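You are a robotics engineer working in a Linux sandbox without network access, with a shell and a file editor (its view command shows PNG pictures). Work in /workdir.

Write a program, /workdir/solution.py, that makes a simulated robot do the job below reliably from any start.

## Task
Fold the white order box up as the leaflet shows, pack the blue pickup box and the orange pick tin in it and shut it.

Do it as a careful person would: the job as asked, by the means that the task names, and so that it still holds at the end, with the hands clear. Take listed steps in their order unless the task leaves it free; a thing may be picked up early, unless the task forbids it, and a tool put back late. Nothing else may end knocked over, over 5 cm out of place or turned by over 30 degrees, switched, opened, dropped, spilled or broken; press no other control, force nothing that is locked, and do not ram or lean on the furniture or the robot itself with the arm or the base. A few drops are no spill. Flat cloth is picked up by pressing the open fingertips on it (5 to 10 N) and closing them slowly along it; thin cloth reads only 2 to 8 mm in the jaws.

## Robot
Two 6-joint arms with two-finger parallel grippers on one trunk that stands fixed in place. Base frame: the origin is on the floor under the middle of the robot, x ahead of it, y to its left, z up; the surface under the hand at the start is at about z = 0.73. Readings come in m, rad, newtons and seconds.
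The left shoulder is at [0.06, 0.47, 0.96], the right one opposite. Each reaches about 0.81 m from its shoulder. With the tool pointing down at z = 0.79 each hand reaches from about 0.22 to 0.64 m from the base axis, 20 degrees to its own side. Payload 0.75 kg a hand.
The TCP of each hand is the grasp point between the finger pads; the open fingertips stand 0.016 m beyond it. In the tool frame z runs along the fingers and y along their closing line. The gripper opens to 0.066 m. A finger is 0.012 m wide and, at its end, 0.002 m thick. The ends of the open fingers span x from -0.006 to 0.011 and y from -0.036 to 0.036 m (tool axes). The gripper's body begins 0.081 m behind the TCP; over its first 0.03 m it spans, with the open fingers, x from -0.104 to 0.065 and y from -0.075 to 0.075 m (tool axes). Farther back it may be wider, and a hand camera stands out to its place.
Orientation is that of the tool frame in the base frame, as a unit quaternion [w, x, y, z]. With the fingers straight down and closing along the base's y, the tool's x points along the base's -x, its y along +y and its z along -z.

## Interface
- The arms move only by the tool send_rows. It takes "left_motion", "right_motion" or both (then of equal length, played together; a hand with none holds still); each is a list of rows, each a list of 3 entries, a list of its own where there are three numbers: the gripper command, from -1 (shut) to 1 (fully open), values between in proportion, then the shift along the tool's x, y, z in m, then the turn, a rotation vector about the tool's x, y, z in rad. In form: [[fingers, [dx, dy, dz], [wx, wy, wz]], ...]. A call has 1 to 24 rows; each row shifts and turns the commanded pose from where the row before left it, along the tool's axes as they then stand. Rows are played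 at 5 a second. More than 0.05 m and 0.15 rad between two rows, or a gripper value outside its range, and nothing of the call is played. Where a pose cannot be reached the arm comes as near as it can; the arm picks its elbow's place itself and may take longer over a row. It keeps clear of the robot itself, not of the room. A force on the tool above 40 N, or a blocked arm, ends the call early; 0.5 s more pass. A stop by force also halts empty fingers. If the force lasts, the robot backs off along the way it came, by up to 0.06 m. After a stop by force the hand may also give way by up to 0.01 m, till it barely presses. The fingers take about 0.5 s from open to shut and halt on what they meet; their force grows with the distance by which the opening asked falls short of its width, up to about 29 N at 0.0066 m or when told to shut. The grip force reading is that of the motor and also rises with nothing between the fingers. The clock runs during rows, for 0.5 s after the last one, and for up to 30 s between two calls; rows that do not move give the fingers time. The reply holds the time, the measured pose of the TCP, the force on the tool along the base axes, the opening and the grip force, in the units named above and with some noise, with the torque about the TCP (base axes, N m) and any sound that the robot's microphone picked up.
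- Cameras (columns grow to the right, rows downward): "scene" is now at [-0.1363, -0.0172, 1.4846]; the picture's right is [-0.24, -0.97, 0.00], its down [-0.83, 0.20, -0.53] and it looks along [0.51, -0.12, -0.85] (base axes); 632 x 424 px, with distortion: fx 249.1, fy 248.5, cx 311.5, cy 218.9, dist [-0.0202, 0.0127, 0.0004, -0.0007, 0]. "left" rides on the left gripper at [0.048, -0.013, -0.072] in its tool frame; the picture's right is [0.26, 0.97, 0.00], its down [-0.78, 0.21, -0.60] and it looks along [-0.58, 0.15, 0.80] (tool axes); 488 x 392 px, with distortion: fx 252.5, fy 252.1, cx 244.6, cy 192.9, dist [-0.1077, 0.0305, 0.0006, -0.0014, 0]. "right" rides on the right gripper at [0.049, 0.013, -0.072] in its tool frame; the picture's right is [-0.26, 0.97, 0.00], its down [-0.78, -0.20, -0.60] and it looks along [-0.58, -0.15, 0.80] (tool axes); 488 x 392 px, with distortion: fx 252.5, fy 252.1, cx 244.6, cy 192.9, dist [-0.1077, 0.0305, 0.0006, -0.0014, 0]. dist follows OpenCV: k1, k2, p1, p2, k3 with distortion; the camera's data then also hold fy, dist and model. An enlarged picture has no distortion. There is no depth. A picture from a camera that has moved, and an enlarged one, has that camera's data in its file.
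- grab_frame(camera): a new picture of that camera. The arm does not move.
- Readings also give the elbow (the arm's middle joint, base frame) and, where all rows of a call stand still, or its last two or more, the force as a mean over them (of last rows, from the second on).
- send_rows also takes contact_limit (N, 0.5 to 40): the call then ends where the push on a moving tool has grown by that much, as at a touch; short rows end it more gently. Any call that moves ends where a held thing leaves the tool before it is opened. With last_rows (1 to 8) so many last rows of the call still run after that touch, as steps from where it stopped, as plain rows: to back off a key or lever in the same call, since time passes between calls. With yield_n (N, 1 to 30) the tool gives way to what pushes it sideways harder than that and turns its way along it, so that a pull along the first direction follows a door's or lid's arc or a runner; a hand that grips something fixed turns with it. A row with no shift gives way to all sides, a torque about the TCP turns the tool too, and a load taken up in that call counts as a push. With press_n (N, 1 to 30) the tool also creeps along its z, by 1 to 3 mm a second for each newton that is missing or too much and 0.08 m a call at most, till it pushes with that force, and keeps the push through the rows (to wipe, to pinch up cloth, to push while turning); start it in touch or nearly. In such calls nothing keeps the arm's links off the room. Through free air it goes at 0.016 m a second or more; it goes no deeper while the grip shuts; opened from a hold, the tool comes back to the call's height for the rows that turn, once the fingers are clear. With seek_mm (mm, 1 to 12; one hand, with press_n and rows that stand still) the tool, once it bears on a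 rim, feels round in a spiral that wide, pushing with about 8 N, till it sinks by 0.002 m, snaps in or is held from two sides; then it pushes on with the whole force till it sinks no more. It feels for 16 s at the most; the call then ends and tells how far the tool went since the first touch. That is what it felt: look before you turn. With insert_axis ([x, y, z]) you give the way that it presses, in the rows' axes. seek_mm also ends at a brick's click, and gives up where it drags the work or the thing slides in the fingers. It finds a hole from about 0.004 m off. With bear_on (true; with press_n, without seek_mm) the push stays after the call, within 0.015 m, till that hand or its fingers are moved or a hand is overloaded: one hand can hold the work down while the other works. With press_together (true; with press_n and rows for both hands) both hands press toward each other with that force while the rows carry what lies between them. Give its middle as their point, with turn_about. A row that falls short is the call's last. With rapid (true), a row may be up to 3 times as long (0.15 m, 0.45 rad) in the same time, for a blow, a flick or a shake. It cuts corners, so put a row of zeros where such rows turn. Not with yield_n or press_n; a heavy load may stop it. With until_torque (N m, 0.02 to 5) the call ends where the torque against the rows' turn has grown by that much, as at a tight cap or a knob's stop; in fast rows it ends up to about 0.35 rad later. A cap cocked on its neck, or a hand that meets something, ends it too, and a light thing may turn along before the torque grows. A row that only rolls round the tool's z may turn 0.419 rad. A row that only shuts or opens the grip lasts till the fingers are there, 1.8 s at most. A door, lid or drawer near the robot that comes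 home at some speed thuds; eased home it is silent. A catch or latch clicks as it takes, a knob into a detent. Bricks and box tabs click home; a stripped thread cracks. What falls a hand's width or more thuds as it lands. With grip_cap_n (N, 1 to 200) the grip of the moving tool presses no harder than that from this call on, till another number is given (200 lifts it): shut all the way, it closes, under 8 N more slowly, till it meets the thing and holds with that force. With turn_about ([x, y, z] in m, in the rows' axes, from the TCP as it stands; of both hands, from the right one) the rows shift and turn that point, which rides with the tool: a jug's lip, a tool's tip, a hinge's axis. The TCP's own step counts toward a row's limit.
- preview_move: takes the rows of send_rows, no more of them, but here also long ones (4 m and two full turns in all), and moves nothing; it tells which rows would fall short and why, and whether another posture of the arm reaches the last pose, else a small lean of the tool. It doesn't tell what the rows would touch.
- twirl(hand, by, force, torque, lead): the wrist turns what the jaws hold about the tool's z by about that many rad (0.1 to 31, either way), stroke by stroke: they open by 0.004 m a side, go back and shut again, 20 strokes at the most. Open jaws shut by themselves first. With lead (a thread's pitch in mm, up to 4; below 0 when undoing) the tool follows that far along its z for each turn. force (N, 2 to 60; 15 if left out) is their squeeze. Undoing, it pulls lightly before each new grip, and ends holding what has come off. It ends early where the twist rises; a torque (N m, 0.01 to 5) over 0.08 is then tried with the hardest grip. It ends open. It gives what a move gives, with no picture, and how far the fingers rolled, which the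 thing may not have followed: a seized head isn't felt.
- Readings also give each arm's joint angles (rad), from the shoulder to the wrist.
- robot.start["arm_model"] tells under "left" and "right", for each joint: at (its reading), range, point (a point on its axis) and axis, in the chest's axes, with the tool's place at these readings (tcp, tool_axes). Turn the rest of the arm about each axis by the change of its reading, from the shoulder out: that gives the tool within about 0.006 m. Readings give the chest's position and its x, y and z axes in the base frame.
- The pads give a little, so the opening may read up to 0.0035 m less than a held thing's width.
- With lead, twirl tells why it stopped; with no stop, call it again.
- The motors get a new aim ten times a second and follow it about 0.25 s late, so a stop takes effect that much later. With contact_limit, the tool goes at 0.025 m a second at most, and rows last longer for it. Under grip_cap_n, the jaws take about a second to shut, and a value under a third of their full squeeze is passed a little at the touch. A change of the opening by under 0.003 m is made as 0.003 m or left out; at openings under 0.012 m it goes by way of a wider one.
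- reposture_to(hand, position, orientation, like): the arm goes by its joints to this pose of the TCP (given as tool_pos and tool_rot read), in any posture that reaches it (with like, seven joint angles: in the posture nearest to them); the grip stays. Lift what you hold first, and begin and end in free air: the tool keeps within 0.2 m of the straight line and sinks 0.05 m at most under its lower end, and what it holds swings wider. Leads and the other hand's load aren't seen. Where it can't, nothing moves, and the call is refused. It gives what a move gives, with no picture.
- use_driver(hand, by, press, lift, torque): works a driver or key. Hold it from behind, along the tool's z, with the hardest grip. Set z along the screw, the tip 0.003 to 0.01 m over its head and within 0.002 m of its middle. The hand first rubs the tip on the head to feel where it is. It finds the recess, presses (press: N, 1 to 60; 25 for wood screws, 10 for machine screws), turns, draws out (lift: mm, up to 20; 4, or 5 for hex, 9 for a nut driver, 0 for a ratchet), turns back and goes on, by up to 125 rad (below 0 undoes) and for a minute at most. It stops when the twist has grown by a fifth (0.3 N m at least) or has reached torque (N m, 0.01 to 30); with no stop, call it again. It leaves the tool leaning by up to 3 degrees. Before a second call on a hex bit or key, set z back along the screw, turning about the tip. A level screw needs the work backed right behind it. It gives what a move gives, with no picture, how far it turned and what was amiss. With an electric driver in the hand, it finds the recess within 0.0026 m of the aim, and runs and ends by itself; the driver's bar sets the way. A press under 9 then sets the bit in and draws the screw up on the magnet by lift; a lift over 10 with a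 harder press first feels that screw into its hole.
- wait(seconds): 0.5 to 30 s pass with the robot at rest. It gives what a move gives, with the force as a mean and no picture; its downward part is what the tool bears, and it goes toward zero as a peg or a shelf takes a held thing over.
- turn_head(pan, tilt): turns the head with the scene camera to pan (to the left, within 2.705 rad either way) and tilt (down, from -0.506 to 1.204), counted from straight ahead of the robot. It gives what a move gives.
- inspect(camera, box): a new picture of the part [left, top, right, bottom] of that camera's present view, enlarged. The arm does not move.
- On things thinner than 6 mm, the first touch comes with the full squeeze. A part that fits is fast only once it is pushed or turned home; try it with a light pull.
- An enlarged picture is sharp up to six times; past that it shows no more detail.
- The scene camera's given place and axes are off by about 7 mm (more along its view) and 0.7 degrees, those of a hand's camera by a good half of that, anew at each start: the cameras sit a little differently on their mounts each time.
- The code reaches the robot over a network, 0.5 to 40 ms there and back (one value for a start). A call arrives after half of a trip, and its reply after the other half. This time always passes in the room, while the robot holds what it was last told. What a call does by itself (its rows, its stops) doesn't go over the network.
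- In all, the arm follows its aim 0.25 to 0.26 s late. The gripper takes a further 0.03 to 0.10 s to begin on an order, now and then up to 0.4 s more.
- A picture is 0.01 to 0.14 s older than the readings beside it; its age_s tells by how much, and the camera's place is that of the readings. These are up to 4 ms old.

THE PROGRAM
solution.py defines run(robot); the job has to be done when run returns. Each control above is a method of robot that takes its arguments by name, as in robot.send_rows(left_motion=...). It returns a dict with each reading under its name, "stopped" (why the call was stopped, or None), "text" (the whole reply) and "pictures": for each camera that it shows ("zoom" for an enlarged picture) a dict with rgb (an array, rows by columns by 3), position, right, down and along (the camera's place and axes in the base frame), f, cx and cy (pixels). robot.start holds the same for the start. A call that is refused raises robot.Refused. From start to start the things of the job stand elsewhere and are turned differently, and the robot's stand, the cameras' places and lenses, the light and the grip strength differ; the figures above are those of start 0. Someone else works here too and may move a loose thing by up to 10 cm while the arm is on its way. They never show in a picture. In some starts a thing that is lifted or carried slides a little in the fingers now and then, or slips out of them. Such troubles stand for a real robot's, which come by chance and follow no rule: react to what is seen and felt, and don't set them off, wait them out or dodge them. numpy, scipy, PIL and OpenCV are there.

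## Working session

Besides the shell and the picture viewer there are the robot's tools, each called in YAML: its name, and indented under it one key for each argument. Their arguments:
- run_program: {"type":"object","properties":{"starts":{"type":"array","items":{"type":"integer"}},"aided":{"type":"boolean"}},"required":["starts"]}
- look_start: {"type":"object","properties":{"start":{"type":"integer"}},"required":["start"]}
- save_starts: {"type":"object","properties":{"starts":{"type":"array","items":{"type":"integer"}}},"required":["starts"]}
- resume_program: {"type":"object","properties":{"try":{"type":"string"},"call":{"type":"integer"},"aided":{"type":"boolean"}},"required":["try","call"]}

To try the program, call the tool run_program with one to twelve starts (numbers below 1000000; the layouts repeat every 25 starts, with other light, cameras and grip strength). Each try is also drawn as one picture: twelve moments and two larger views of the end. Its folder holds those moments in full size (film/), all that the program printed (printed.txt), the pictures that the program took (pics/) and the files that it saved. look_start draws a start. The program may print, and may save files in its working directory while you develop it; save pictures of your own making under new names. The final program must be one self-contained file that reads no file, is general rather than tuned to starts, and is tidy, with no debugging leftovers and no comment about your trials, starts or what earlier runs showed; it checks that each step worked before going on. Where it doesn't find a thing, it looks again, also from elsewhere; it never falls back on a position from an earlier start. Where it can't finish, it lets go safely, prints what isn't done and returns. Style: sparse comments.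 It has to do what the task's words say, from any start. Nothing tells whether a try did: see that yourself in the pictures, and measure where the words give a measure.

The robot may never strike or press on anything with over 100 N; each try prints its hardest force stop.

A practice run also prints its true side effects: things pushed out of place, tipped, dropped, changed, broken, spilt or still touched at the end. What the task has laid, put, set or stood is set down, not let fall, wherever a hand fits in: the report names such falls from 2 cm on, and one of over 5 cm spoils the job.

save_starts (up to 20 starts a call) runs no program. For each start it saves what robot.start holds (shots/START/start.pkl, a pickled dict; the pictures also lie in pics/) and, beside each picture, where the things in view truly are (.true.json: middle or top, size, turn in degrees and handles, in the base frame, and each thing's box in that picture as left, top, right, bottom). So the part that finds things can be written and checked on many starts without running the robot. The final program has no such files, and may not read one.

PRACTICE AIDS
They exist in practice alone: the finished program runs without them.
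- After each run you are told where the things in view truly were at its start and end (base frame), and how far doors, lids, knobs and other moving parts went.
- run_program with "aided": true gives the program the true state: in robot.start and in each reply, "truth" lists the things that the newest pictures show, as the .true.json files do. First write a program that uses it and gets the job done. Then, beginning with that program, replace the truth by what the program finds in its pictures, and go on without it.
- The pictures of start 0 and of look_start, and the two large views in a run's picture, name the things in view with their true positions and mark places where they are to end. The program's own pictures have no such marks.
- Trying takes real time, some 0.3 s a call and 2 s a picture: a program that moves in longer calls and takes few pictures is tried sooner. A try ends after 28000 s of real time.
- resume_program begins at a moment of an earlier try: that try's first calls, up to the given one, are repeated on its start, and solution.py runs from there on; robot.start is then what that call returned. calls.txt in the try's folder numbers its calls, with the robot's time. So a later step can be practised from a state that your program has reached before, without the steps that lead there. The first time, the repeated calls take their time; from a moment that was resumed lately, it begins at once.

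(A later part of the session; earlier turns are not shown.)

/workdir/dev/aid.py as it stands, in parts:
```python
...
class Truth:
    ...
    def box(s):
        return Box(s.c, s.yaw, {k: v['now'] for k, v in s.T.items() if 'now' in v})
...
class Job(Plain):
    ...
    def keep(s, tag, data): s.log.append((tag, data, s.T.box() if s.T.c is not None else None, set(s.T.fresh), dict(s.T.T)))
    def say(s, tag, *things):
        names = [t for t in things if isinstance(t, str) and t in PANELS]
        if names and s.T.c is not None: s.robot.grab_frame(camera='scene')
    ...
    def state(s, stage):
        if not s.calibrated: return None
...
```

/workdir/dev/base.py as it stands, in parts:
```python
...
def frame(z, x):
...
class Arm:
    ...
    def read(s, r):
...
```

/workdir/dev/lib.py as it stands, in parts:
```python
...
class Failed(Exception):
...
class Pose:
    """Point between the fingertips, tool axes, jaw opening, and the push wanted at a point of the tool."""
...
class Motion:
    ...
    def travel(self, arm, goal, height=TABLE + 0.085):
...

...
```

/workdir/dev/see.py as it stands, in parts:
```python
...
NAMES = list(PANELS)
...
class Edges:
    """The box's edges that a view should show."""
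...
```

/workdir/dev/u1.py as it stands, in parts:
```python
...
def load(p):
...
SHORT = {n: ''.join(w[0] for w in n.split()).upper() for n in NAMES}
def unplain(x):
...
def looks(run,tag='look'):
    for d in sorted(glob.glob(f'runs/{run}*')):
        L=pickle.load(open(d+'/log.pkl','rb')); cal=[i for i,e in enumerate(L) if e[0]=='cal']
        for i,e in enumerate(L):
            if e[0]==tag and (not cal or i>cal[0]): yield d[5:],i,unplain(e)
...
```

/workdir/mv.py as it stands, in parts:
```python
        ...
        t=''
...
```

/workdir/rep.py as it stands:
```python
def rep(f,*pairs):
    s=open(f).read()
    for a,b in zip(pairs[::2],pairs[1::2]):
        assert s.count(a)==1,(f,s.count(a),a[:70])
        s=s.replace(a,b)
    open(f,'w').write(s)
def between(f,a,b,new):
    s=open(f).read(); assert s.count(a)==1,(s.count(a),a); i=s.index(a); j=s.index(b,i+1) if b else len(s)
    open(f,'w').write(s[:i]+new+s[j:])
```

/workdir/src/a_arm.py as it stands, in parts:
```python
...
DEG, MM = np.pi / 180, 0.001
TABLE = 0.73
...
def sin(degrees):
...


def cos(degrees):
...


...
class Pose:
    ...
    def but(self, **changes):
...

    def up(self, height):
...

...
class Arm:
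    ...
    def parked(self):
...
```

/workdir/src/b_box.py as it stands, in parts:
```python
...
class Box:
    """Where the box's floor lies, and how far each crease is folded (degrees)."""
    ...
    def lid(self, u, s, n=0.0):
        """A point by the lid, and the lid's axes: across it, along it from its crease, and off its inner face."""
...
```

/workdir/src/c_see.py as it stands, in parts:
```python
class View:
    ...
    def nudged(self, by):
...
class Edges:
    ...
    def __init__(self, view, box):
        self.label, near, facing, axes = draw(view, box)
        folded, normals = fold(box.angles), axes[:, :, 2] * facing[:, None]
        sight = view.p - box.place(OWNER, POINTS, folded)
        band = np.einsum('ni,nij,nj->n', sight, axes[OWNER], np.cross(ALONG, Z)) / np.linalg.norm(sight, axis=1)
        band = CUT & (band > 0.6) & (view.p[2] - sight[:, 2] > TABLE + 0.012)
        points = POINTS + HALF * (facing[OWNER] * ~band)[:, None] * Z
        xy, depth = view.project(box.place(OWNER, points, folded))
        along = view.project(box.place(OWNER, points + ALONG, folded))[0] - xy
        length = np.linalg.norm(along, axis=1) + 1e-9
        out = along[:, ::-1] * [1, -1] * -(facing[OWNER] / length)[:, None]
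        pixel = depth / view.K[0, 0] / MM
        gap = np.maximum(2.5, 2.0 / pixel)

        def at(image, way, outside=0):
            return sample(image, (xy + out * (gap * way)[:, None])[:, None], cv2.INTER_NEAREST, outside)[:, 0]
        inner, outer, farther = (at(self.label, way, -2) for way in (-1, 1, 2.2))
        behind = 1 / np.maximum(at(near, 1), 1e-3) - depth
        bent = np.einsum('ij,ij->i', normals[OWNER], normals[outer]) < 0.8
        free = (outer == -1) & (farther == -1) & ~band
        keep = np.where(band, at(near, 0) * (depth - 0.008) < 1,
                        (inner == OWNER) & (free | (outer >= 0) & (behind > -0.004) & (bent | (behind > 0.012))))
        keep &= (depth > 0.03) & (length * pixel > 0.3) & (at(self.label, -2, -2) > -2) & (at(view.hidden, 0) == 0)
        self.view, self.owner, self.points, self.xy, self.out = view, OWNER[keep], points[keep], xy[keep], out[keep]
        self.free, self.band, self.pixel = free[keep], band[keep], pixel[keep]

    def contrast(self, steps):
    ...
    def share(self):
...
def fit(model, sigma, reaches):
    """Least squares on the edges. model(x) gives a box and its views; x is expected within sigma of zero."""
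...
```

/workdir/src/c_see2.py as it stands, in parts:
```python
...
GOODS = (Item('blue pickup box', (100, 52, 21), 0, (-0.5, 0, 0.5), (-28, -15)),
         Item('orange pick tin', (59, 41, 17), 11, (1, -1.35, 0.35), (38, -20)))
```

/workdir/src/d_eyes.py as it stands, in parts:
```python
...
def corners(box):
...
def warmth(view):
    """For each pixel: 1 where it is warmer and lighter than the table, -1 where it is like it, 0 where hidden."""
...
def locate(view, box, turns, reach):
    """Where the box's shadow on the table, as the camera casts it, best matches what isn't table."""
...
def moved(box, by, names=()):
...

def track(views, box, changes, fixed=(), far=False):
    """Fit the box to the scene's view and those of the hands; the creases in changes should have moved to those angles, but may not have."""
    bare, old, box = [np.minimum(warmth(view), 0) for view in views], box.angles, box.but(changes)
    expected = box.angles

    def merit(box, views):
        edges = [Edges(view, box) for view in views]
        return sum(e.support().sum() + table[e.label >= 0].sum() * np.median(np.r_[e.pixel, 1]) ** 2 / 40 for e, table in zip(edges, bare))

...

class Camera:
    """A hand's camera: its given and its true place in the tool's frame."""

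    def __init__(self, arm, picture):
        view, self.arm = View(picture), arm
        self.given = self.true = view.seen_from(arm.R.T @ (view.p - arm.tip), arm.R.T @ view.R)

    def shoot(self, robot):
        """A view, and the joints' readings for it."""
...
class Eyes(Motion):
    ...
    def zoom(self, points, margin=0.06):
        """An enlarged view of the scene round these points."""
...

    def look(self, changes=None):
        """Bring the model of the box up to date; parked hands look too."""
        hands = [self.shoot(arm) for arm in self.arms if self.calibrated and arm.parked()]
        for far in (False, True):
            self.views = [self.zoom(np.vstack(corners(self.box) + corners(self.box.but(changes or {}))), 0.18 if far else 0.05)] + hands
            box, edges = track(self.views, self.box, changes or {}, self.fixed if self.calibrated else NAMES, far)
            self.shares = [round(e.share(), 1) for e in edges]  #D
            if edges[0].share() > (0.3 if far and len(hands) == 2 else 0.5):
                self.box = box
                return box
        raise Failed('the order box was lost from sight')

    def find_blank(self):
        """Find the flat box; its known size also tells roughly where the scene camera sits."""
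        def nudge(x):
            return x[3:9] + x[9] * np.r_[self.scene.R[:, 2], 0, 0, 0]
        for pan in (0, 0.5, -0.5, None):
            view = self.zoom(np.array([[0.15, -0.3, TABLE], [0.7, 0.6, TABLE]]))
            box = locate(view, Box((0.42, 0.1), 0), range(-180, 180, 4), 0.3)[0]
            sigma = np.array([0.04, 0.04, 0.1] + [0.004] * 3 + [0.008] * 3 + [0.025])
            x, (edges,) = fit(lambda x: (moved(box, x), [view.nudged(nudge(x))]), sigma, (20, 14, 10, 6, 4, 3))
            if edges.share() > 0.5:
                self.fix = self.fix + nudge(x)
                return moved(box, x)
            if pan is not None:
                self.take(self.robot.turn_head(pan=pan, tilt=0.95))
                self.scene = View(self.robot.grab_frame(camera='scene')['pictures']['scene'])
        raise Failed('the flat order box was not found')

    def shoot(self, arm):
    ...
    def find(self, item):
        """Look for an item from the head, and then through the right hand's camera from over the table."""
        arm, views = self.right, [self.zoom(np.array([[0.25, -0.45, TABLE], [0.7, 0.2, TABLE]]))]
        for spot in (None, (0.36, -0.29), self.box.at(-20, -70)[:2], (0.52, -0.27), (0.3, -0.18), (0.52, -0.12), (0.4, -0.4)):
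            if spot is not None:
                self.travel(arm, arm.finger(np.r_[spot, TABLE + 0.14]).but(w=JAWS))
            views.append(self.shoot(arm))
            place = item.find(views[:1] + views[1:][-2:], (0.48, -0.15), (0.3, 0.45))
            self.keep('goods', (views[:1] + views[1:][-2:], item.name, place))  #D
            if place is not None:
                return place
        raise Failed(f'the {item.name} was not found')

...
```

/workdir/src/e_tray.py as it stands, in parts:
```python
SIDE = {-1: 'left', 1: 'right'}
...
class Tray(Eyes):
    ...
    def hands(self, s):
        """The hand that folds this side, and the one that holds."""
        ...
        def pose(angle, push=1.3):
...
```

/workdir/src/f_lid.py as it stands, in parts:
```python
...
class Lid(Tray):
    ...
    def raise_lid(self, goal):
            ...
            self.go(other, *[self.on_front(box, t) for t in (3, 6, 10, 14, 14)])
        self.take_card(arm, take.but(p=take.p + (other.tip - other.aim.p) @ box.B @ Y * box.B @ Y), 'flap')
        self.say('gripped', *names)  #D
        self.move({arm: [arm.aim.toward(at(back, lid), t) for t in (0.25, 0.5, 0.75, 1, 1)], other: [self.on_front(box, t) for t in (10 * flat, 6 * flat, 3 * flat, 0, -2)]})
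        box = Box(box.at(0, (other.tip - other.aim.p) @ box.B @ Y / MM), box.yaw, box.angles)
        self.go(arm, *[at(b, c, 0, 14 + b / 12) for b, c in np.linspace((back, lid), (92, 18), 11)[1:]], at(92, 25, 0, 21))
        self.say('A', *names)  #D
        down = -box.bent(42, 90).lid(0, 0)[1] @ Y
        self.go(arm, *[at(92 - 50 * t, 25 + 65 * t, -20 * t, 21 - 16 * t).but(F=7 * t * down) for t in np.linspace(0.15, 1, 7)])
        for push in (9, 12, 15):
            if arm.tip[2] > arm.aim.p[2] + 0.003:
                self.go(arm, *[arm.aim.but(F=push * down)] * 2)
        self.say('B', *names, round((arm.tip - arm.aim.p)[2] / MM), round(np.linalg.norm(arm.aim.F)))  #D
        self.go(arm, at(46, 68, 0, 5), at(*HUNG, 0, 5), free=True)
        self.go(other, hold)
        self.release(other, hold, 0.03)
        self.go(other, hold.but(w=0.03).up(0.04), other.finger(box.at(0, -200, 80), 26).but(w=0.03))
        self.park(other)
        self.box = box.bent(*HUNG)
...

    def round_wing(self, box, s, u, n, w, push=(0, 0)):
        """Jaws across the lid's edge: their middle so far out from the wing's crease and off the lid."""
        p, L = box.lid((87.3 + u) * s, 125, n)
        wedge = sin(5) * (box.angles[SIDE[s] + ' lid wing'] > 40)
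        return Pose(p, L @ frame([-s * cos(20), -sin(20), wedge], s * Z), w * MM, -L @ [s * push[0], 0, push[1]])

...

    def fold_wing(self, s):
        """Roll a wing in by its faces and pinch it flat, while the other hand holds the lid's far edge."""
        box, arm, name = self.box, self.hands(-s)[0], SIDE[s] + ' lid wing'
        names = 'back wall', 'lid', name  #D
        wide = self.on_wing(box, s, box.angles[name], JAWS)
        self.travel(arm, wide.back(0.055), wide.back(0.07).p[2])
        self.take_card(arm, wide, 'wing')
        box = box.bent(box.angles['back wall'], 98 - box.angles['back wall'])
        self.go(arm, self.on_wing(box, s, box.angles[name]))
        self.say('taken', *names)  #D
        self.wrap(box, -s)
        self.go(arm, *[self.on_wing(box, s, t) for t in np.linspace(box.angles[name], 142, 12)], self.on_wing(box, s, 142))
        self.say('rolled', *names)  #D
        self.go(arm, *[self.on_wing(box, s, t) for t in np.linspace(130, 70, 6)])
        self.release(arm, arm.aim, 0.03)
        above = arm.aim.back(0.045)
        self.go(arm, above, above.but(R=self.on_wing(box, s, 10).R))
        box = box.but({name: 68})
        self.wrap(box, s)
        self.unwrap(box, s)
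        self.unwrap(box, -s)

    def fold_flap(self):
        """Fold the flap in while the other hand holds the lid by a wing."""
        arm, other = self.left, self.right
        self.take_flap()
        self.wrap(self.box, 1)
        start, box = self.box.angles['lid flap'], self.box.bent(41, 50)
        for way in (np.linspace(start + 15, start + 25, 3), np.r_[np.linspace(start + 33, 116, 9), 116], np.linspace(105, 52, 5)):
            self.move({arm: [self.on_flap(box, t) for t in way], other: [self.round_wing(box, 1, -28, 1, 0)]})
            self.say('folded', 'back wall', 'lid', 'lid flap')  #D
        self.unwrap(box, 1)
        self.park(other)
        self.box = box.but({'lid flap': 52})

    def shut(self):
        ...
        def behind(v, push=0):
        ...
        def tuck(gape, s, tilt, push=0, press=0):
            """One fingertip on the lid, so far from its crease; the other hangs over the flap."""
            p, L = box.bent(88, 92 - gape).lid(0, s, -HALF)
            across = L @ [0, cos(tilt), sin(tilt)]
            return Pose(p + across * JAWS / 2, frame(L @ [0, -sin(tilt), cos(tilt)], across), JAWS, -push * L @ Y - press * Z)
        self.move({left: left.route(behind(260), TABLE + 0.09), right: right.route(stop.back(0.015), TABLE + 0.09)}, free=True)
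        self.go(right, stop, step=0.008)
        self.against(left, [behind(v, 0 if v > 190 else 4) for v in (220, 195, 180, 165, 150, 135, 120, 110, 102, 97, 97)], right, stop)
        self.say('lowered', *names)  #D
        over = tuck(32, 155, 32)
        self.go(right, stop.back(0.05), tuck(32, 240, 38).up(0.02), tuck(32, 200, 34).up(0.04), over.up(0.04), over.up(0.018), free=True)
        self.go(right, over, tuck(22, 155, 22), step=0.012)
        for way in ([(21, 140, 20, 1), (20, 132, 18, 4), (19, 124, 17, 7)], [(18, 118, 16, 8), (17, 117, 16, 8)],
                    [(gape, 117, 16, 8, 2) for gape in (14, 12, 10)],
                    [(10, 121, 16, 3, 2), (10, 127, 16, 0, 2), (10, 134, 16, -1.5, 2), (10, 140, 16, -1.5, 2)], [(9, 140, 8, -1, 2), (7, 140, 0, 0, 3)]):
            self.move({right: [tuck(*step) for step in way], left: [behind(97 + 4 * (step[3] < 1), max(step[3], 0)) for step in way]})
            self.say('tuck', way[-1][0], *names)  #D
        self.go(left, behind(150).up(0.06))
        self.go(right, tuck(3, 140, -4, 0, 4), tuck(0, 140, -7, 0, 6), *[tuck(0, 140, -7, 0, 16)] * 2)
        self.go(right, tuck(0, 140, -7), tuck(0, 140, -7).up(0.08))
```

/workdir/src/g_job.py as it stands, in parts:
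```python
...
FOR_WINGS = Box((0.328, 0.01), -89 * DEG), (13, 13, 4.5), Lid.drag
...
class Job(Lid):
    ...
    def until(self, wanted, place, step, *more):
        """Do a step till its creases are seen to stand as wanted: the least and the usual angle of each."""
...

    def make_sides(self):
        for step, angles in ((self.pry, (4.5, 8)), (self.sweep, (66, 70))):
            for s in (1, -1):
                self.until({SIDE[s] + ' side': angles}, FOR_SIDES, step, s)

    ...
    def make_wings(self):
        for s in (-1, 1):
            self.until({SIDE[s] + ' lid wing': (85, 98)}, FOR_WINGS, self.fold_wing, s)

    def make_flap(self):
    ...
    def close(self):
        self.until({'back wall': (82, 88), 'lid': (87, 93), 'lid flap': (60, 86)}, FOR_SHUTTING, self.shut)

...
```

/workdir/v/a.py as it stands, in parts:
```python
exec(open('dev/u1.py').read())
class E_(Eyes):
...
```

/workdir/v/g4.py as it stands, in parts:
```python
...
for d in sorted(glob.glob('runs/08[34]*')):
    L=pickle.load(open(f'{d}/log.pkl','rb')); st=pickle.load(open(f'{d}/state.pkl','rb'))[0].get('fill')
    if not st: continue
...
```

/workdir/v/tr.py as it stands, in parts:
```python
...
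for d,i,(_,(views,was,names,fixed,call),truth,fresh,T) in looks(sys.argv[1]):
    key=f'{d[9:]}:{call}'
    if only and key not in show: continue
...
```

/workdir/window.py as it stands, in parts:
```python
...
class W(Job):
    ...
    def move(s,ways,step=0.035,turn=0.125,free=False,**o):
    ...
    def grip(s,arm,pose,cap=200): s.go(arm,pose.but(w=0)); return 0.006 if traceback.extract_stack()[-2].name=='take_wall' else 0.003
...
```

```bash
cd /workdir && cat > v/p.py <<'E'
from rep import *
rep('src/c_see2.py',"(59, 41, 17), 11,","(59, 41, 17), 13,")
rep('src/d_eyes.py',
"""        arm, views = self.right, [self.zoom(np.array([[0.25, -0.45, TABLE], [0.7, 0.2, TABLE]]))]
""","""        arm, shots = self.right, []
""",
"""            views.append(self.shoot(arm))
            place = item.find(views[:1] + views[1:][-2:], (0.48, -0.15), (0.3, 0.45))
            self.keep('goods', (views[:1] + views[1:][-2:], item.name, place))  #D
""","""            shots.append(self.shoot(arm))
            views = [self.zoom(np.array([[0.25, -0.45, TABLE], [0.7, 0.2, TABLE]]))] + shots[-2:]
            place = item.find(views, (0.48, -0.15), (0.3, 0.45))
            self.keep('goods', (views, item.name, place))  #D
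""")
E
PYTHONPATH=. python v/p.py; python v/tr.py 084_start18 18:889,18:934 only; python mv.py 084_start18 861 876 | cut -c1-200;  python mv.py 084_start17 838 850 | cut -c1-200; python mv.py 084_start6 791 806 | cut -c1-200;  python mv.py 084_start6 840 850 | cut -c1-200; python mv.py 083_start33 969 979 | cut -c1-200
```

```text
18:889 7.5s sh [0.5, 0.5, 0.4] [ 0.1 25.2 -0.4] L58-38 LF60+19 LBE99-10 LLW92-9 RLW103-42 | BW83 L20 LF79
18:934 7.9s sh [0.6, 0.4, 0.5] [ 0.6 34.7 -0.3] WT95-14 IW84+14 BW12+72 L49+45 LF90-56 LBE99-10 LLW92-10 | BW84 L94 LF34
863 shut:1250   | l [ -1 236 51] d[-1 0 -4] r[0 0 0] w64.7/66 g0 F[-1 1 3] | r [   5 -113  43] d[5 2 1] r[ 0 -1 0] w0.0/0 g26 F[-0 0 2]
865 shut:1251   | l [ -0 235 50] d[-0 0 -4] r[0 0 0] w64.7/66 g0 F[-1 -0 -1] | r [   3 -103  34] d[3 1 2] r[ 0 -0 -0] w0.0/0 g25 F[-1 -1 1]
867 shut:1252   | l [16 89 57] d[16 17 3] r[-0 -1 2] w64.0/66 g0 F[ -1 -12 -8] | r [  13 -109  33] d[13 -5 1] r[-0 -1 -2] w0.0/0 g26 F[-4 5 1]
870 shut:1255   | l [-2 65 57] d[-2 -7 3] r[-0 -0 -0] w64.7/66 g0 F[-1 0 1] | r [ -3 -68 156] d[-3 -1 3] r[0 1 1] w65.9/66 g0 F[ 3 3 -5]
872 shut:1256   | l [-2 66 57] d[-2 -7 3] r[-0 -0 -0] w64.7/66 g0 F[-1 -1 1] | r [ -1 -61 145] d[-1 18 34] r[ 5 -2 1] w65.9/66 g0 F[  3 -2 -19]
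874 shut:1260 stopped in row 3 (right hand):  | l [ 3 73 57] d[3 1 3] r[-0 -0 -0] w64.7/66 g0 F[  2 -12 -5] | r [  2 -46 138] d[ 2 8 43] r[ 6 -2 1] w65.9/66 g0 F[  1  5 -24]
840 shut:1250   | l [ -1 237 52] d[-1 1 -2] r[0 0 0] w64.5/66 g0 F[-1 0 2] | r [   1 -114  43] d[1 2 1] r[0 0 0] w0.0/0 g17 F[-0 -1 1]
842 shut:1251   | l [ -0 237 51] d[-0 1 -3] r[0 0 0] w64.5/66 g0 F[-0 -1 -1] | r [   1 -105  32] d[ 1 -1 -0] r[0 0 0] w0.0/0 g16 F[ 1 2 -1]
844 shut:1252   | l [ 0 72 55] d[ 0 -1 1] r[-0 1 0] w65.1/66 g1 F[ 2 -5 -3] | r [  -1 -102  33] d[-1 2 1] r[ 0 -0 1] w0.0/0 g16 F[ 2 5 -1]
847 shut:1255   | l [-3 64 56] d[-3 -9 2] r[-1 0 -0] w64.5/66 g0 F[ 1 -1 -3] | r [ -4 -68 150] d[-4 -1 -2] r[0 0 0] w66.0/66 g0 F[-0 -2 1]
849 shut:1256   | l [-3 64 56] d[-3 -9 2] r[-1 0 -0] w64.5/66 g0 F[ 2 -3 -3] | r [ -2 -80 109] d[-2 -0 -2] r[-0 0 -0] w66.0/66 g0 F[ 0 -0 9]
793 shut:1250   | l [ -0 237 53] d[-0 2 -1] r[0 0 0] w65.5/66 g0 F[ 1 -1 -0] | r [  -1 -115  43] d[-1 1 2] r[ 0 -0 -0] w0.0/0 g26 F[-2 -3 1]
795 shut:1251   | l [  0 237 53] d[ 0 2 -1] r[0 0 1] w65.5/66 g0 F[ 1 -2 -2] | r [  -1 -103  32] d[-1 1 1] r[ 0 -0 0] w0.0/0 g26 F[ 1 0 -1]
797 shut:1252   | l [15 88 56] d[15 15 2] r[-0 -0 2] w64.8/66 g0 F[  0 -13 -8] | r [   8 -108  32] d[ 8 -4 0] r[ 0 -0 -1] w0.0/0 g26 F[-0 9 -5]
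800 shut:1255   | l [-2 67 56] d[-2 -6 2] r[-1 0 -0] w65.5/66 g0 F[-1 -1 -1] | r [  0 -69 156] d[ 0 -2 3] r[-0 -0 0] w66.0/66 g0 F[ 1 2 -4]
802 shut:1256   | l [-1 68 55] d[-1 -5 1] r[-0 0 -0] w65.0/66 g0 F[ 1 -4 -3] | r [  1 -64 146] d[ 1 15 35] r[ 4 -2 0] w66.3/66 g1 F[  2  0 -20]
804 shut:1260 stopped in row 3 (right hand):  | l [ 4 78 55] d[4 6 1] r[-0 0 0] w65.8/66 g1 F[  2 -14 -9] | r [  8 -50 148] d[ 8 3 53] r[ 6 -2 -0] w66.0/66 g0 F[  1  8 -29]
842 shut:1250   | l [ -0 238 50] d[-0 2 -4] r[1 1 0] w65.5/66 g0 F[ 1 -1 2] | r [  -2 -114  41] d[-2 2 -0] r[ 0 -0 0] w0.0/0 g25 F[-1 -3 2]
844 shut:1251   | l [  0 238 49] d[ 0 2 -5] r[1 1 0] w65.5/66 g0 F[ 1 -2 -2] | r [  -3 -103  30] d[-3 1 -2] r[0 0 0] w0.0/0 g25 F[-1 -3 2]
846 shut:1252   | l [ 1 72 54] d[ 1 -0 0] r[-0 0 0] w65.8/66 g1 F[-2 -2 -0] | r [  -2 -101  31] d[-2 3 -0] r[0 0 1] w0.0/0 g25 F[ 1 2 -1]
849 shut:1255   | l [-2 67 55] d[-2 -5 1] r[-1 -0 -0] w65.5/66 g1 F[-3 1 -0] | r [ -6 -67 150] d[-6 -0 -2] r[-1 0 0] w66.0/66 g0 F[ 1 1 -1]
971 shut:1247   | l [  1 236 55] d[1 1 0] r[0 0 0] w65.4/66 g0 F[ 2 -2 -2] | r [   4 -114  44] d[4 2 3] r[-0 -0 -0] w0.0/0 g22 F[-0 0 2]
973 shut:1248   | l [  1 236 54] d[1 1 0] r[-0 0 0] w65.4/66 g0 F[ 1 -2 -3] | r [   2 -103  33] d[2 1 1] r[-0 -0 -0] w0.0/0 g21 F[-1 -1 1]
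975 shut:1249   | l [ 1 72 55] d[ 1 -1 1] r[-1 0 0] w65.7/66 g1 F[-2 -2 -1] | r [   2 -102  33] d[2 2 2] r[ 0 -0 0] w0.0/0 g21 F[0 3 0]
978 shut:1252   | l [-1 66 56] d[-1 -7 2] r[-1 -0 -0] w65.4/66 g0 F[-1 -1 -1] | r [ -3 -65 156] d[-3 2 3] r[0 1 1] w66.1/66 g0 F[ 2 2 -5]
```

View /workdir/v/m.png

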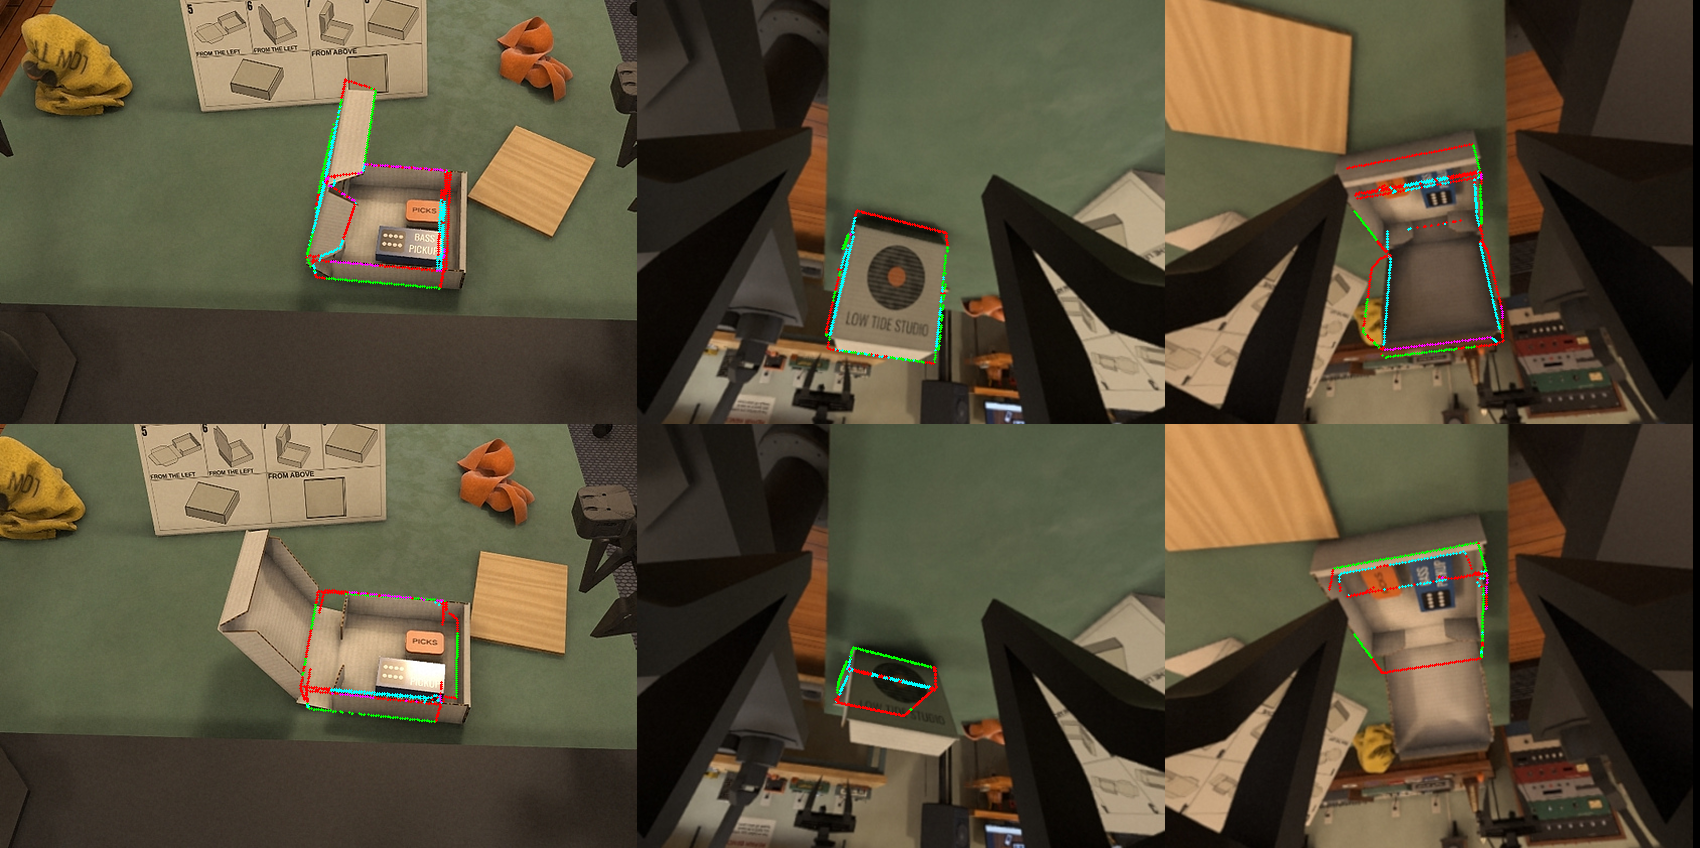

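```bash
cd /workdir && cat > v/p.py <<'E'
from rep import *
f='src/f_lid.py'
between(f,"    def round_wing(self","    def fold_wing(self",
'''    def round_wing(self, box, s, u, n, w, push=0):
        """Jaws across the lid's edge: their middle so far out from the wing's crease and off the lid."""
        p, L = box.lid((87.3 + u) * s, 125, n)
        wedge = sin(2) * (box.angles[SIDE[s] + ' lid wing'] > 40)
        return Pose(p, L @ frame([-s * cos(20), -sin(20), wedge], s * Z), w * MM, -s * push * L @ X)

    def wrap(self, box, s):
        """While the other hand holds the lid, slide the jaws over its edge and pinch the wing flat; tells how deep they sit."""
        arm, other = self.hands(-s)
        hold, bent = other.aim, box.angles[SIDE[s] + ' lid wing'] > 40

        def go(*steps):
            way = [self.round_wing(box, s, u, n, w, push * bent) for u, n, w, push in steps]
            self.move({arm: way, other: [hold.but(F=-pose.F) for pose in way]})

        def depth():
            return (box.lid(87.3 * s, 125)[0] + other.tip - hold.p - arm.tip) @ box.B @ X * s / MM
        self.travel(arm, self.round_wing(box, s, 65, 6, 34).up(0.04))
        self.go(arm, self.round_wing(box, s, 55, 6, 34), free=True)
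        # Wider jaws would take the wing by its edge, and it would prop them open.
        go((28, 6, 34, 0), (16, 6, 34, 0), (6, 6, 34, 2), (-3, 6, 34, 4), (-12, 8, 32, 5), (-21, 10, 32, 6), *[(-30, 10, 32, 7)] * 2)
        self.say('in', round(depth()))  #D
        for push in (9, 11, 13):
            if bent and depth() < 26:
                go(*[(-30, 10, 32, push)] * 2)
                self.say('', round(depth()))  #D
        go((-30, 8, 24, 6), (-30, 5, 14, 4), (-30, 2, 0, 2), (-30, 1, 0, 0))
        if not 0.001 < self.grip(arm, arm.aim) < 0.012:
            raise Failed(f'a wing was not pinched flat (jaws at {arm.opening:.4f})')
        deep = np.clip(depth(), 15, 45)
        go((-deep, 1, 0, 0))
        self.say('pinched', SIDE[s] + ' lid wing', round(deep))  #D
        return deep

    def unwrap(self, box, s):
        self.go(self.hands(-s)[0], *[self.round_wing(box, s, *at) for at in ((-30, 7, 20), (-28, 14, 42), *[(-26, 22, 64)] * 3, (58, 22, 64))])

''')
rep(f,"""        self.wrap(self.box, 1)
        start,""","""        deep = self.wrap(self.box, 1)
        start,""","self.round_wing(box, 1, -28, 1, 0)]})","self.round_wing(box, 1, -deep, 1, 0)]})",
"F=7 * t * down","F=6 * t * down","for push in (9, 12, 15):","for push in (8, 10, 12, 15):","arm.aim.p[2] + 0.003:","arm.aim.p[2] + 0.004:",
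"""        self.say('lowered', *names)  #D
""","""        self.say('lowered', *names)  #D
        if (left.tip - left.aim.p - right.tip + right.aim.p) @ box.B @ Y > 0.009:
            self.move({left: [behind(230)], right: [stop]})
            raise Failed('a wing caught on a side wall')
""")
rep('src/g_job.py',"""        for s in (-1, 1):
            self.until({SIDE[s] + ' lid wing': (85, 98)}, FOR_WINGS, self.fold_wing, s)
""","""        self.until({'left lid wing': (82, 96)}, FOR_WINGS, self.fold_wing, -1)
        self.until({'left lid wing': (94, 101), 'right lid wing': (88, 96)}, FOR_WINGS, self.fold_wing, 1)
""")
E
PYTHONPATH=. python v/p.py
cat > v/tr2.py <<'E'
"""python v/tr2.py RUN mode : tracker statistics. mode 0 = as run, 1 = as if the step had failed / box was pushed"""
exec(open('dev/u1.py').read())
from multiprocessing import Pool
cv2.setNumThreads(1)
mode=int(sys.argv[2]); every=int((sys.argv[3:] or [1])[0]); late=len(sys.argv)>4
def one(d):
    L=pickle.load(open(d+'/log.pkl','rb')); S=pickle.load(open(d+'/state.pkl','rb'))[0]; out=[]
    if not S.get('make_sides'): return out
    R,a,b_,turn=S['make_sides']['gauge']; L=[e for e in L[[e[0] for e in L].index('cal'):] if e[0]=='look']; rng=np.random.default_rng(1); last=None
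    for k,e in enumerate(L):
        _,(views,was,names,fixed,call),truth,fresh,T=unplain(e); truth=Box(b_+R@(truth.c-a),truth.yaw+turn,truth.angles)
        bad_prior=last is not None and (np.abs(was.c-last.c).max()>0.2 and False)
        if k%every or len(views)<3 or late and not fixed: continue
        if mode:
            if k+1>=len(L): continue
            names=L[k+1][1][2]; was=Box(truth.c[:2]+rng.uniform(-0.03,0.03,2),truth.yaw+rng.uniform(-10,10)*DEG,L[k+1][1][1]['angles'] if not fixed else {**L[k+1][1][1]['angles'],**{n:truth.angles[n] for n in NAMES if n not in fixed}})
        t0=time.time(); b,E=track(views,was,names,fixed); err=np.r_[(b.c-truth.c)[:2]*1000,(b.yaw-truth.yaw)/DEG]
        A={n:b.angles[n]-truth.angles[n] for n in NAMES if n in fresh and n not in fixed}
        out.append((f'{d[9:]}:{call}',time.time()-t0,[e.share() for e in E],err,A,truth.angles,bool(fixed)))
    return out
with Pool(2) as p: res=sum(p.map(one,sorted(sum((glob.glob(f'runs/{r}*') for r in sys.argv[1].split(',')),[])),1),[])
for key,t,sh,err,A,ang,fx in res:
    bad=' '.join(f'{SHORT[n]}{ang[n]:.0f}{v:+.0f}' for n,v in A.items() if abs(v)>8)
    if bad or np.abs(err).max()>4.5: print(key,np.round(sh,1),err.round(1),bad)
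for fx in (False,True):
    r=[x for x in res if x[6]==fx]
    if r: print('n',len(r),'t %.1f'%np.mean([x[1] for x in r]),'share',np.mean([x[2] for x in r],0),'min',np.min([x[2] for x in r],0),{SHORT[n]:round(float(np.mean([min(abs(x[4][n]),15) for x in r if n in x[4]] or [0])),1) for n in NAMES if any(n in x[4] for x in r)})
E
export OMP_NUM_THREADS=1 OPENBLAS_NUM_THREADS=1; time python v/tr2.py 084 0 1 late
```

```text
start17:676 [0.6 0.5 0.6] [ 0.6  1.7 -0.4] LLW104-13
start17:875 [0.6 0.7 0.7] [ 0.2  0.5 -0.2] LF85-18
start18:889 [0.5 0.5 0.4] [ 2.2 27.9 -0.3] L58-38 LF60+19 LLW92-9 RLW103-42
start18:934 [0.6 0.4 0.5] [ 2.9 37.5 -0.2] BW12+72 L49+45 LF90-56 LLW92-10
n 56 t 2.5 share [0.73 0.66 0.61] min [0.49 0.44 0.35] {'BW': 1.5, 'L': 1.8, 'LF': 1.6, 'LLW': 3.3, 'RLW': 1.8}
real	1m25.594s
user	2m23.673s
sys	0m0.258s
```

```bash
cd /workdir && cat > v/p.py <<'E'
from rep import *
rep('src/c_see.py',
"""        self.free, self.band, self.pixel = free[keep], band[keep], pixel[keep]
""","""        ground = view.p - sight * ((view.p[2] - TABLE) / np.maximum(sight[:, 2:], 1e-6))
        free &= (np.abs(ground[:, :2] - (0.44, 0.1)) < (0.24, 0.55)).all(1)
        self.free, self.band, self.pixel = free[keep], band[keep], pixel[keep]
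""")
E
cp src/c_see.py v/c_see_old.py; PYTHONPATH=. python v/p.py; export OMP_NUM_THREADS=1 OPENBLAS_NUM_THREADS=1; time python v/tr2.py 084 0 1 late; python v/tr.py 084_start17 17:676,17:536,17:875 only
```

```text
start17:875 [0.6 0.7 0.7] [ 0.2  0.5 -0.2] LF85-18
start18:889 [0.6 0.6 0.4] [ 1.  11.9 -0.5] L58-18 LF60+12 LLW92-10
start18:934 [0.6 0.4 0.5] [ 2.9 37.5 -0.2] BW12+72 L49+45 LF90-56 LLW92-10
n 56 t 2.9 share [0.74 0.67 0.63] min [0.5  0.44 0.43] {'BW': 1.5, 'L': 1.8, 'LF': 1.5, 'LLW': 3.1, 'RLW': 1.4}
17:536 2.4s sh [0.7, 0.6, 0.7] [-4.6  0.9  0.2]  | BW42 L48 LLW89
17:676 5.7s sh [0.7, 0.6, 0.6] [-3.6  0.8  0.1]  | BW42 L50 RLW96
17:875 4.4s sh [0.6, 0.7, 0.7] [-4.2  0.   0.3] LF85-18 LLW103+6 | BW86 L97 LF67
real	1m35.431s
user	2m45.757s
sys	0m0.304s
```

View /workdir/v/m.png

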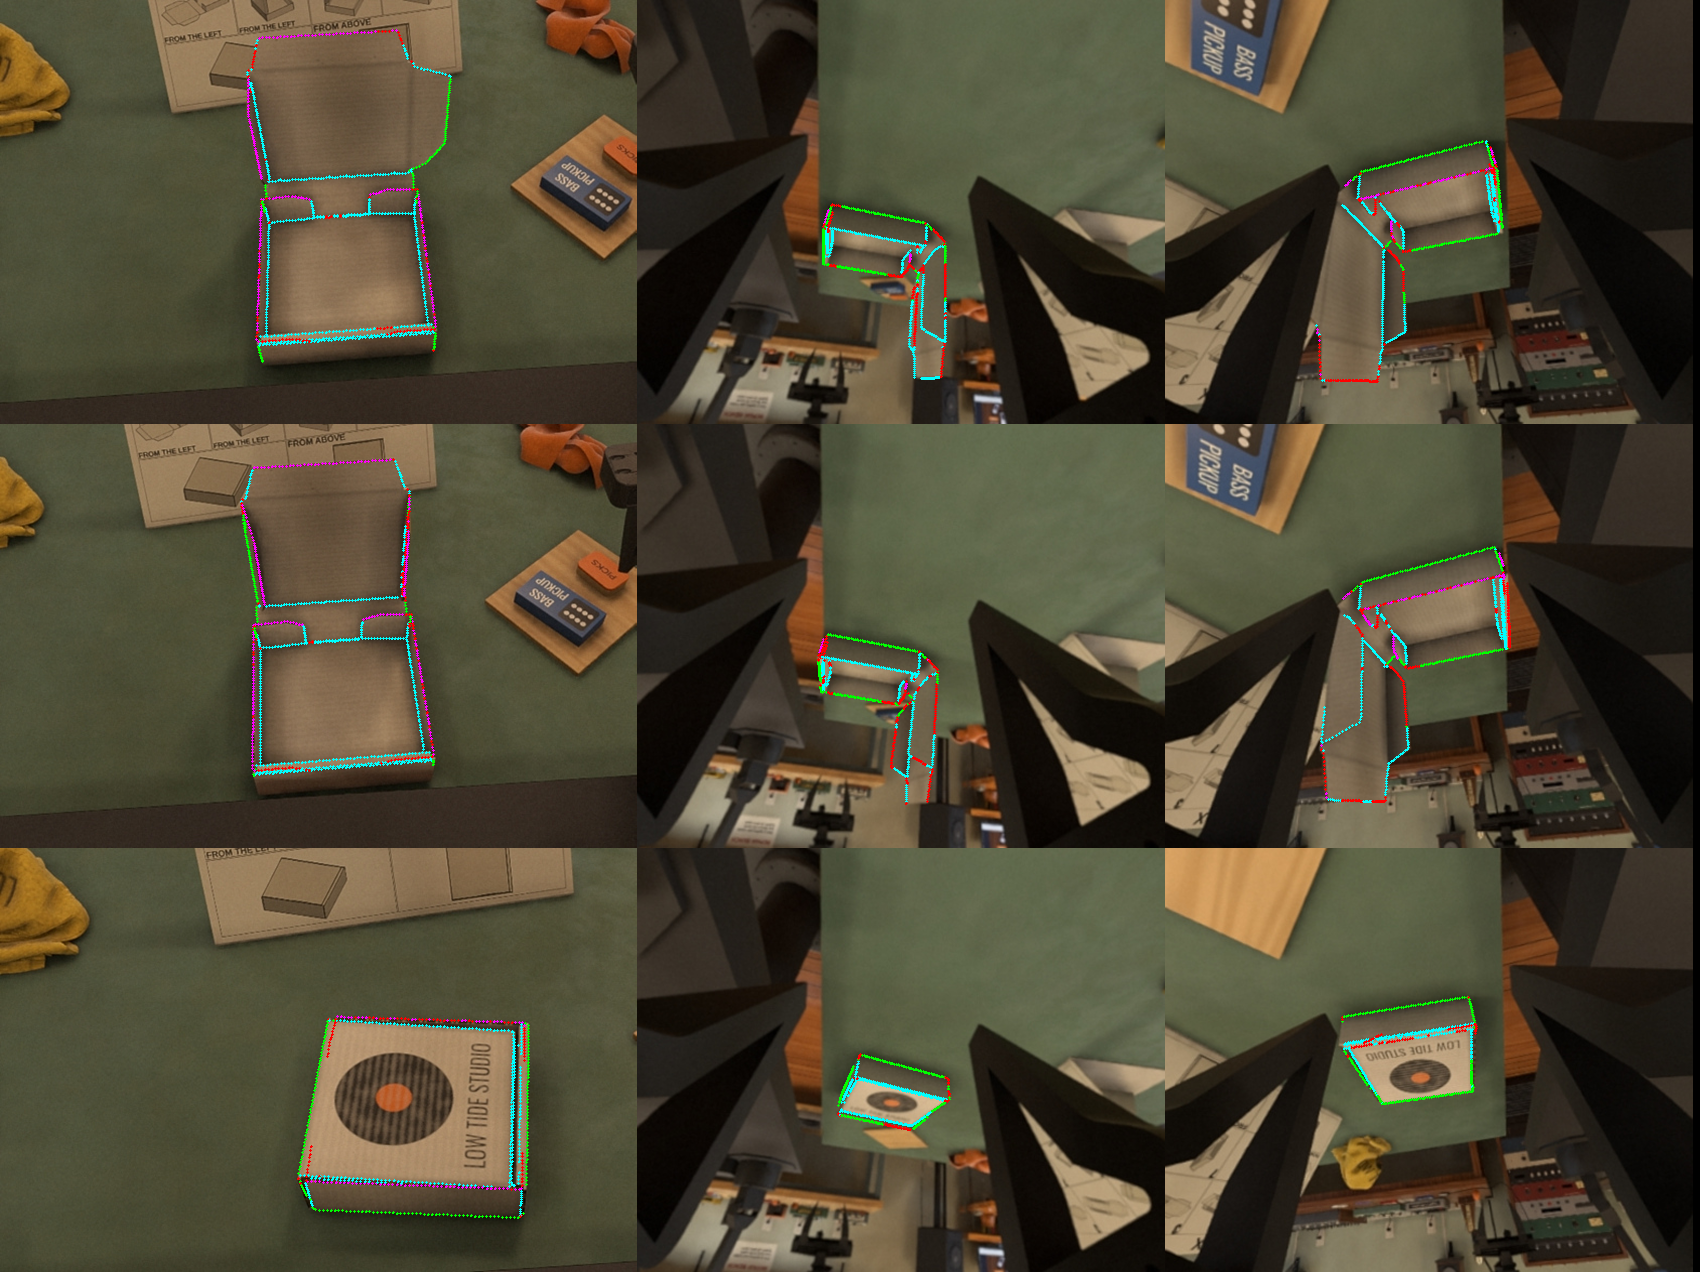

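```bash
cd /workdir && cat > v/p.py <<'E'
from rep import *
f='src/d_eyes.py'
between(f,"def track(views","class Camera:",
'''def track(views, was, changes, fixed=(), far=False):
    """Fit the box to the scene's view and those of the hands; the creases in changes should have moved to those angles, but may not have."""
    bare, old, expected = [np.minimum(warmth(view), 0) for view in views], was.angles, was.but(changes).angles

    def merit(box, views):
        edges = [Edges(view, box) for view in views]
        return sum(e.support().sum() + table[e.label >= 0].sum() * np.median(np.r_[e.pixel, 1]) ** 2 / 40 for e, table in zip(edges, bare))

    def refine(box, reaches):
        loose = [name for name in NAMES[1:] if name not in fixed and (name in changes or box.angles[name] > 2)]

        def model(x):
            return moved(box, x, loose), views[:1] + [view.nudged(by) for view, by in zip(views[1:], x[3 + len(loose):].reshape(-1, 6))]
        sigma = [0.01, 0.01, 0.05] + [5 if name in changes else 2 for name in loose] + ([0.002] * 3 + [0.005] * 3) * len(views[1:])
        return model(fit(model, np.array(sigma), reaches)[0])

    def unbend(box, seen):
        """Try other angles for the creases that have moved or don't match."""
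        edges = [Edges(view, box) for view in seen]
        owner, support = np.concatenate([e.owner for e in edges]), np.concatenate([e.support() for e in edges])
        for name in NAMES[1:]:
            if name not in fixed and (name in changes or len(views) > 2 and support[owner == NAMES.index(name)].sum() < -3):
                hinged = name in ('back wall', 'lid')
                angles = np.r_[box.angles[name], 0:max(old[name], expected[name], 0 if hinged else 92) + 20:3 if hinged else 6]
                box = max((box.but({name: a}) for a in angles), key=lambda b: merit(b, seen) - min(abs(b.angles[name] - expected[name]), 40) / 8)
        if 'lid' in changes:
            back, lid = box.angles['back wall'], box.angles['lid']
            box = max((box.bent(back + d, lid - d * k) for d in range(-36, 37, 4) for k in (1.05, 1.25) if -5 <= back + d < 95), key=lambda b: merit(b, seen))
        return box

    def search(guess):
        found = locate(views[0], guess, np.arange(-48, 49, 3) if far else np.arange(-12, 13, 2), 0.2 if far else 0.045)[0]
        box, seen = max((refine(start, (10, 7, 4)) for start in (found, guess)), key=lambda fitted: merit(*fitted))
        between = [box.but({name: old[name] + (angle - old[name]) * t for name, angle in changes.items()}) for t in np.linspace(1, 0, 9)]
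        box = max([box] + between, key=lambda box: merit(box, seen))
        for _ in range(3):
            before = box
            box, seen = refine(unbend(box, seen), (7, 5, 3, 2))
            if all(abs(box.angles[name] - before.angles[name]) < 5 for name in NAMES):
                break
        return box, seen
    guesses = [was.but(changes)] + [was] * int(len(views) > 2 and any(abs(expected[name] - old[name]) > 15 for name in changes))
    box, seen = max(map(search, guesses), key=lambda fitted: merit(*fitted))
    return box, [Edges(view, box).search(2).share() for view in seen], merit(box, seen)


''')
between(f,"    def look(self","    def find_blank(self",
'''    def look(self, changes=None):
        """Bring the model of the box up to date; parked hands look too. A box that has been moved is sought farther off."""
        changes, box = changes or {}, self.box
        hands = [self.shoot(arm) for arm in self.arms if self.calibrated and arm.parked()]
        for far, enough in ((False, 0.58), (True, 2), (False, 0.42)):
            guess = Box(box.c, box.yaw, self.box.angles)
            views = [self.zoom(np.vstack(corners(guess) + corners(guess.but(changes))), 0.18 if far else 0.05)] + hands
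            box, shares, _ = track(views, guess, changes, self.fixed if self.calibrated else NAMES, far)
            self.views, self.shares = views, [round(share, 1) for share in shares]  #D
            if (shares[0] + np.mean(shares)) / 2 > enough:
                self.box = box
                return box
        raise Failed('the order box was lost from sight')

''')
rep('src/g_job.py',"'lid flap': (60, 86)}","'lid flap': (0, 86)}")
rep('v/tr2.py',"b,E=track(views,was,names,fixed)","b,E,m=track(views,was,names,fixed)","[e.share() for e in E]","E")
rep('v/tr.py',"b,E=track(views,was,names,fixed);","b,_,_=track(views,was,names,fixed); E=[Edges(v,b).search(2) for v in views];")
E
PYTHONPATH=. python v/p.py; export OMP_NUM_THREADS=1 OPENBLAS_NUM_THREADS=1; time python v/tr2.py 084 0 1; time python v/tr2.py 084 1 2
```

```text
start17:875 [0.6 0.7 0.7] [ 0.2  0.5 -0.2] LF85-18
start18:934 [0.6 0.4 0.5] [ 2.9 37.5 -0.2] BW12+72 L49+45 LF90-56 LLW92-10
n 58 t 1.8 share [0.93 0.91 0.85] min [0.81 0.84 0.69] {'FW': 0.2, 'WT': 0.1, 'IW': 0.1, 'BW': 0.0, 'L': 0.0, 'LF': 0.0, 'LFE': 0.8, 'LBE': 0.5, 'LLW': 1.2, 'RFE': 1.5, 'RBE': 0.7, 'RLW': 1.2}
n 56 t 4.8 share [0.75 0.68 0.64] min [0.5  0.44 0.49] {'BW': 1.5, 'L': 1.6, 'LF': 1.4, 'LLW': 3.0, 'RLW': 1.4}
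n 30 t 1.9 share [0.93 0.91 0.86] min [0.8  0.84 0.69] {'FW': 0.2, 'WT': 0.1, 'IW': 0.1, 'BW': 0.0, 'L': 0.0, 'LF': 0.0, 'LFE': 0.6, 'LBE': 0.5, 'LLW': 1.2, 'RFE': 1.6, 'RBE': 0.6, 'RLW': 1.2}
n 26 t 4.4 share [0.76 0.68 0.65] min [0.57 0.55 0.48] {'BW': 1.3, 'L': 1.4, 'LF': 0.5, 'LLW': 2.0, 'RLW': 1.2}
real	3m35.830s
user	6m11.633s
sys	0m0.300s

real	1m38.394s
user	2m54.241s
sys	0m0.315s
```

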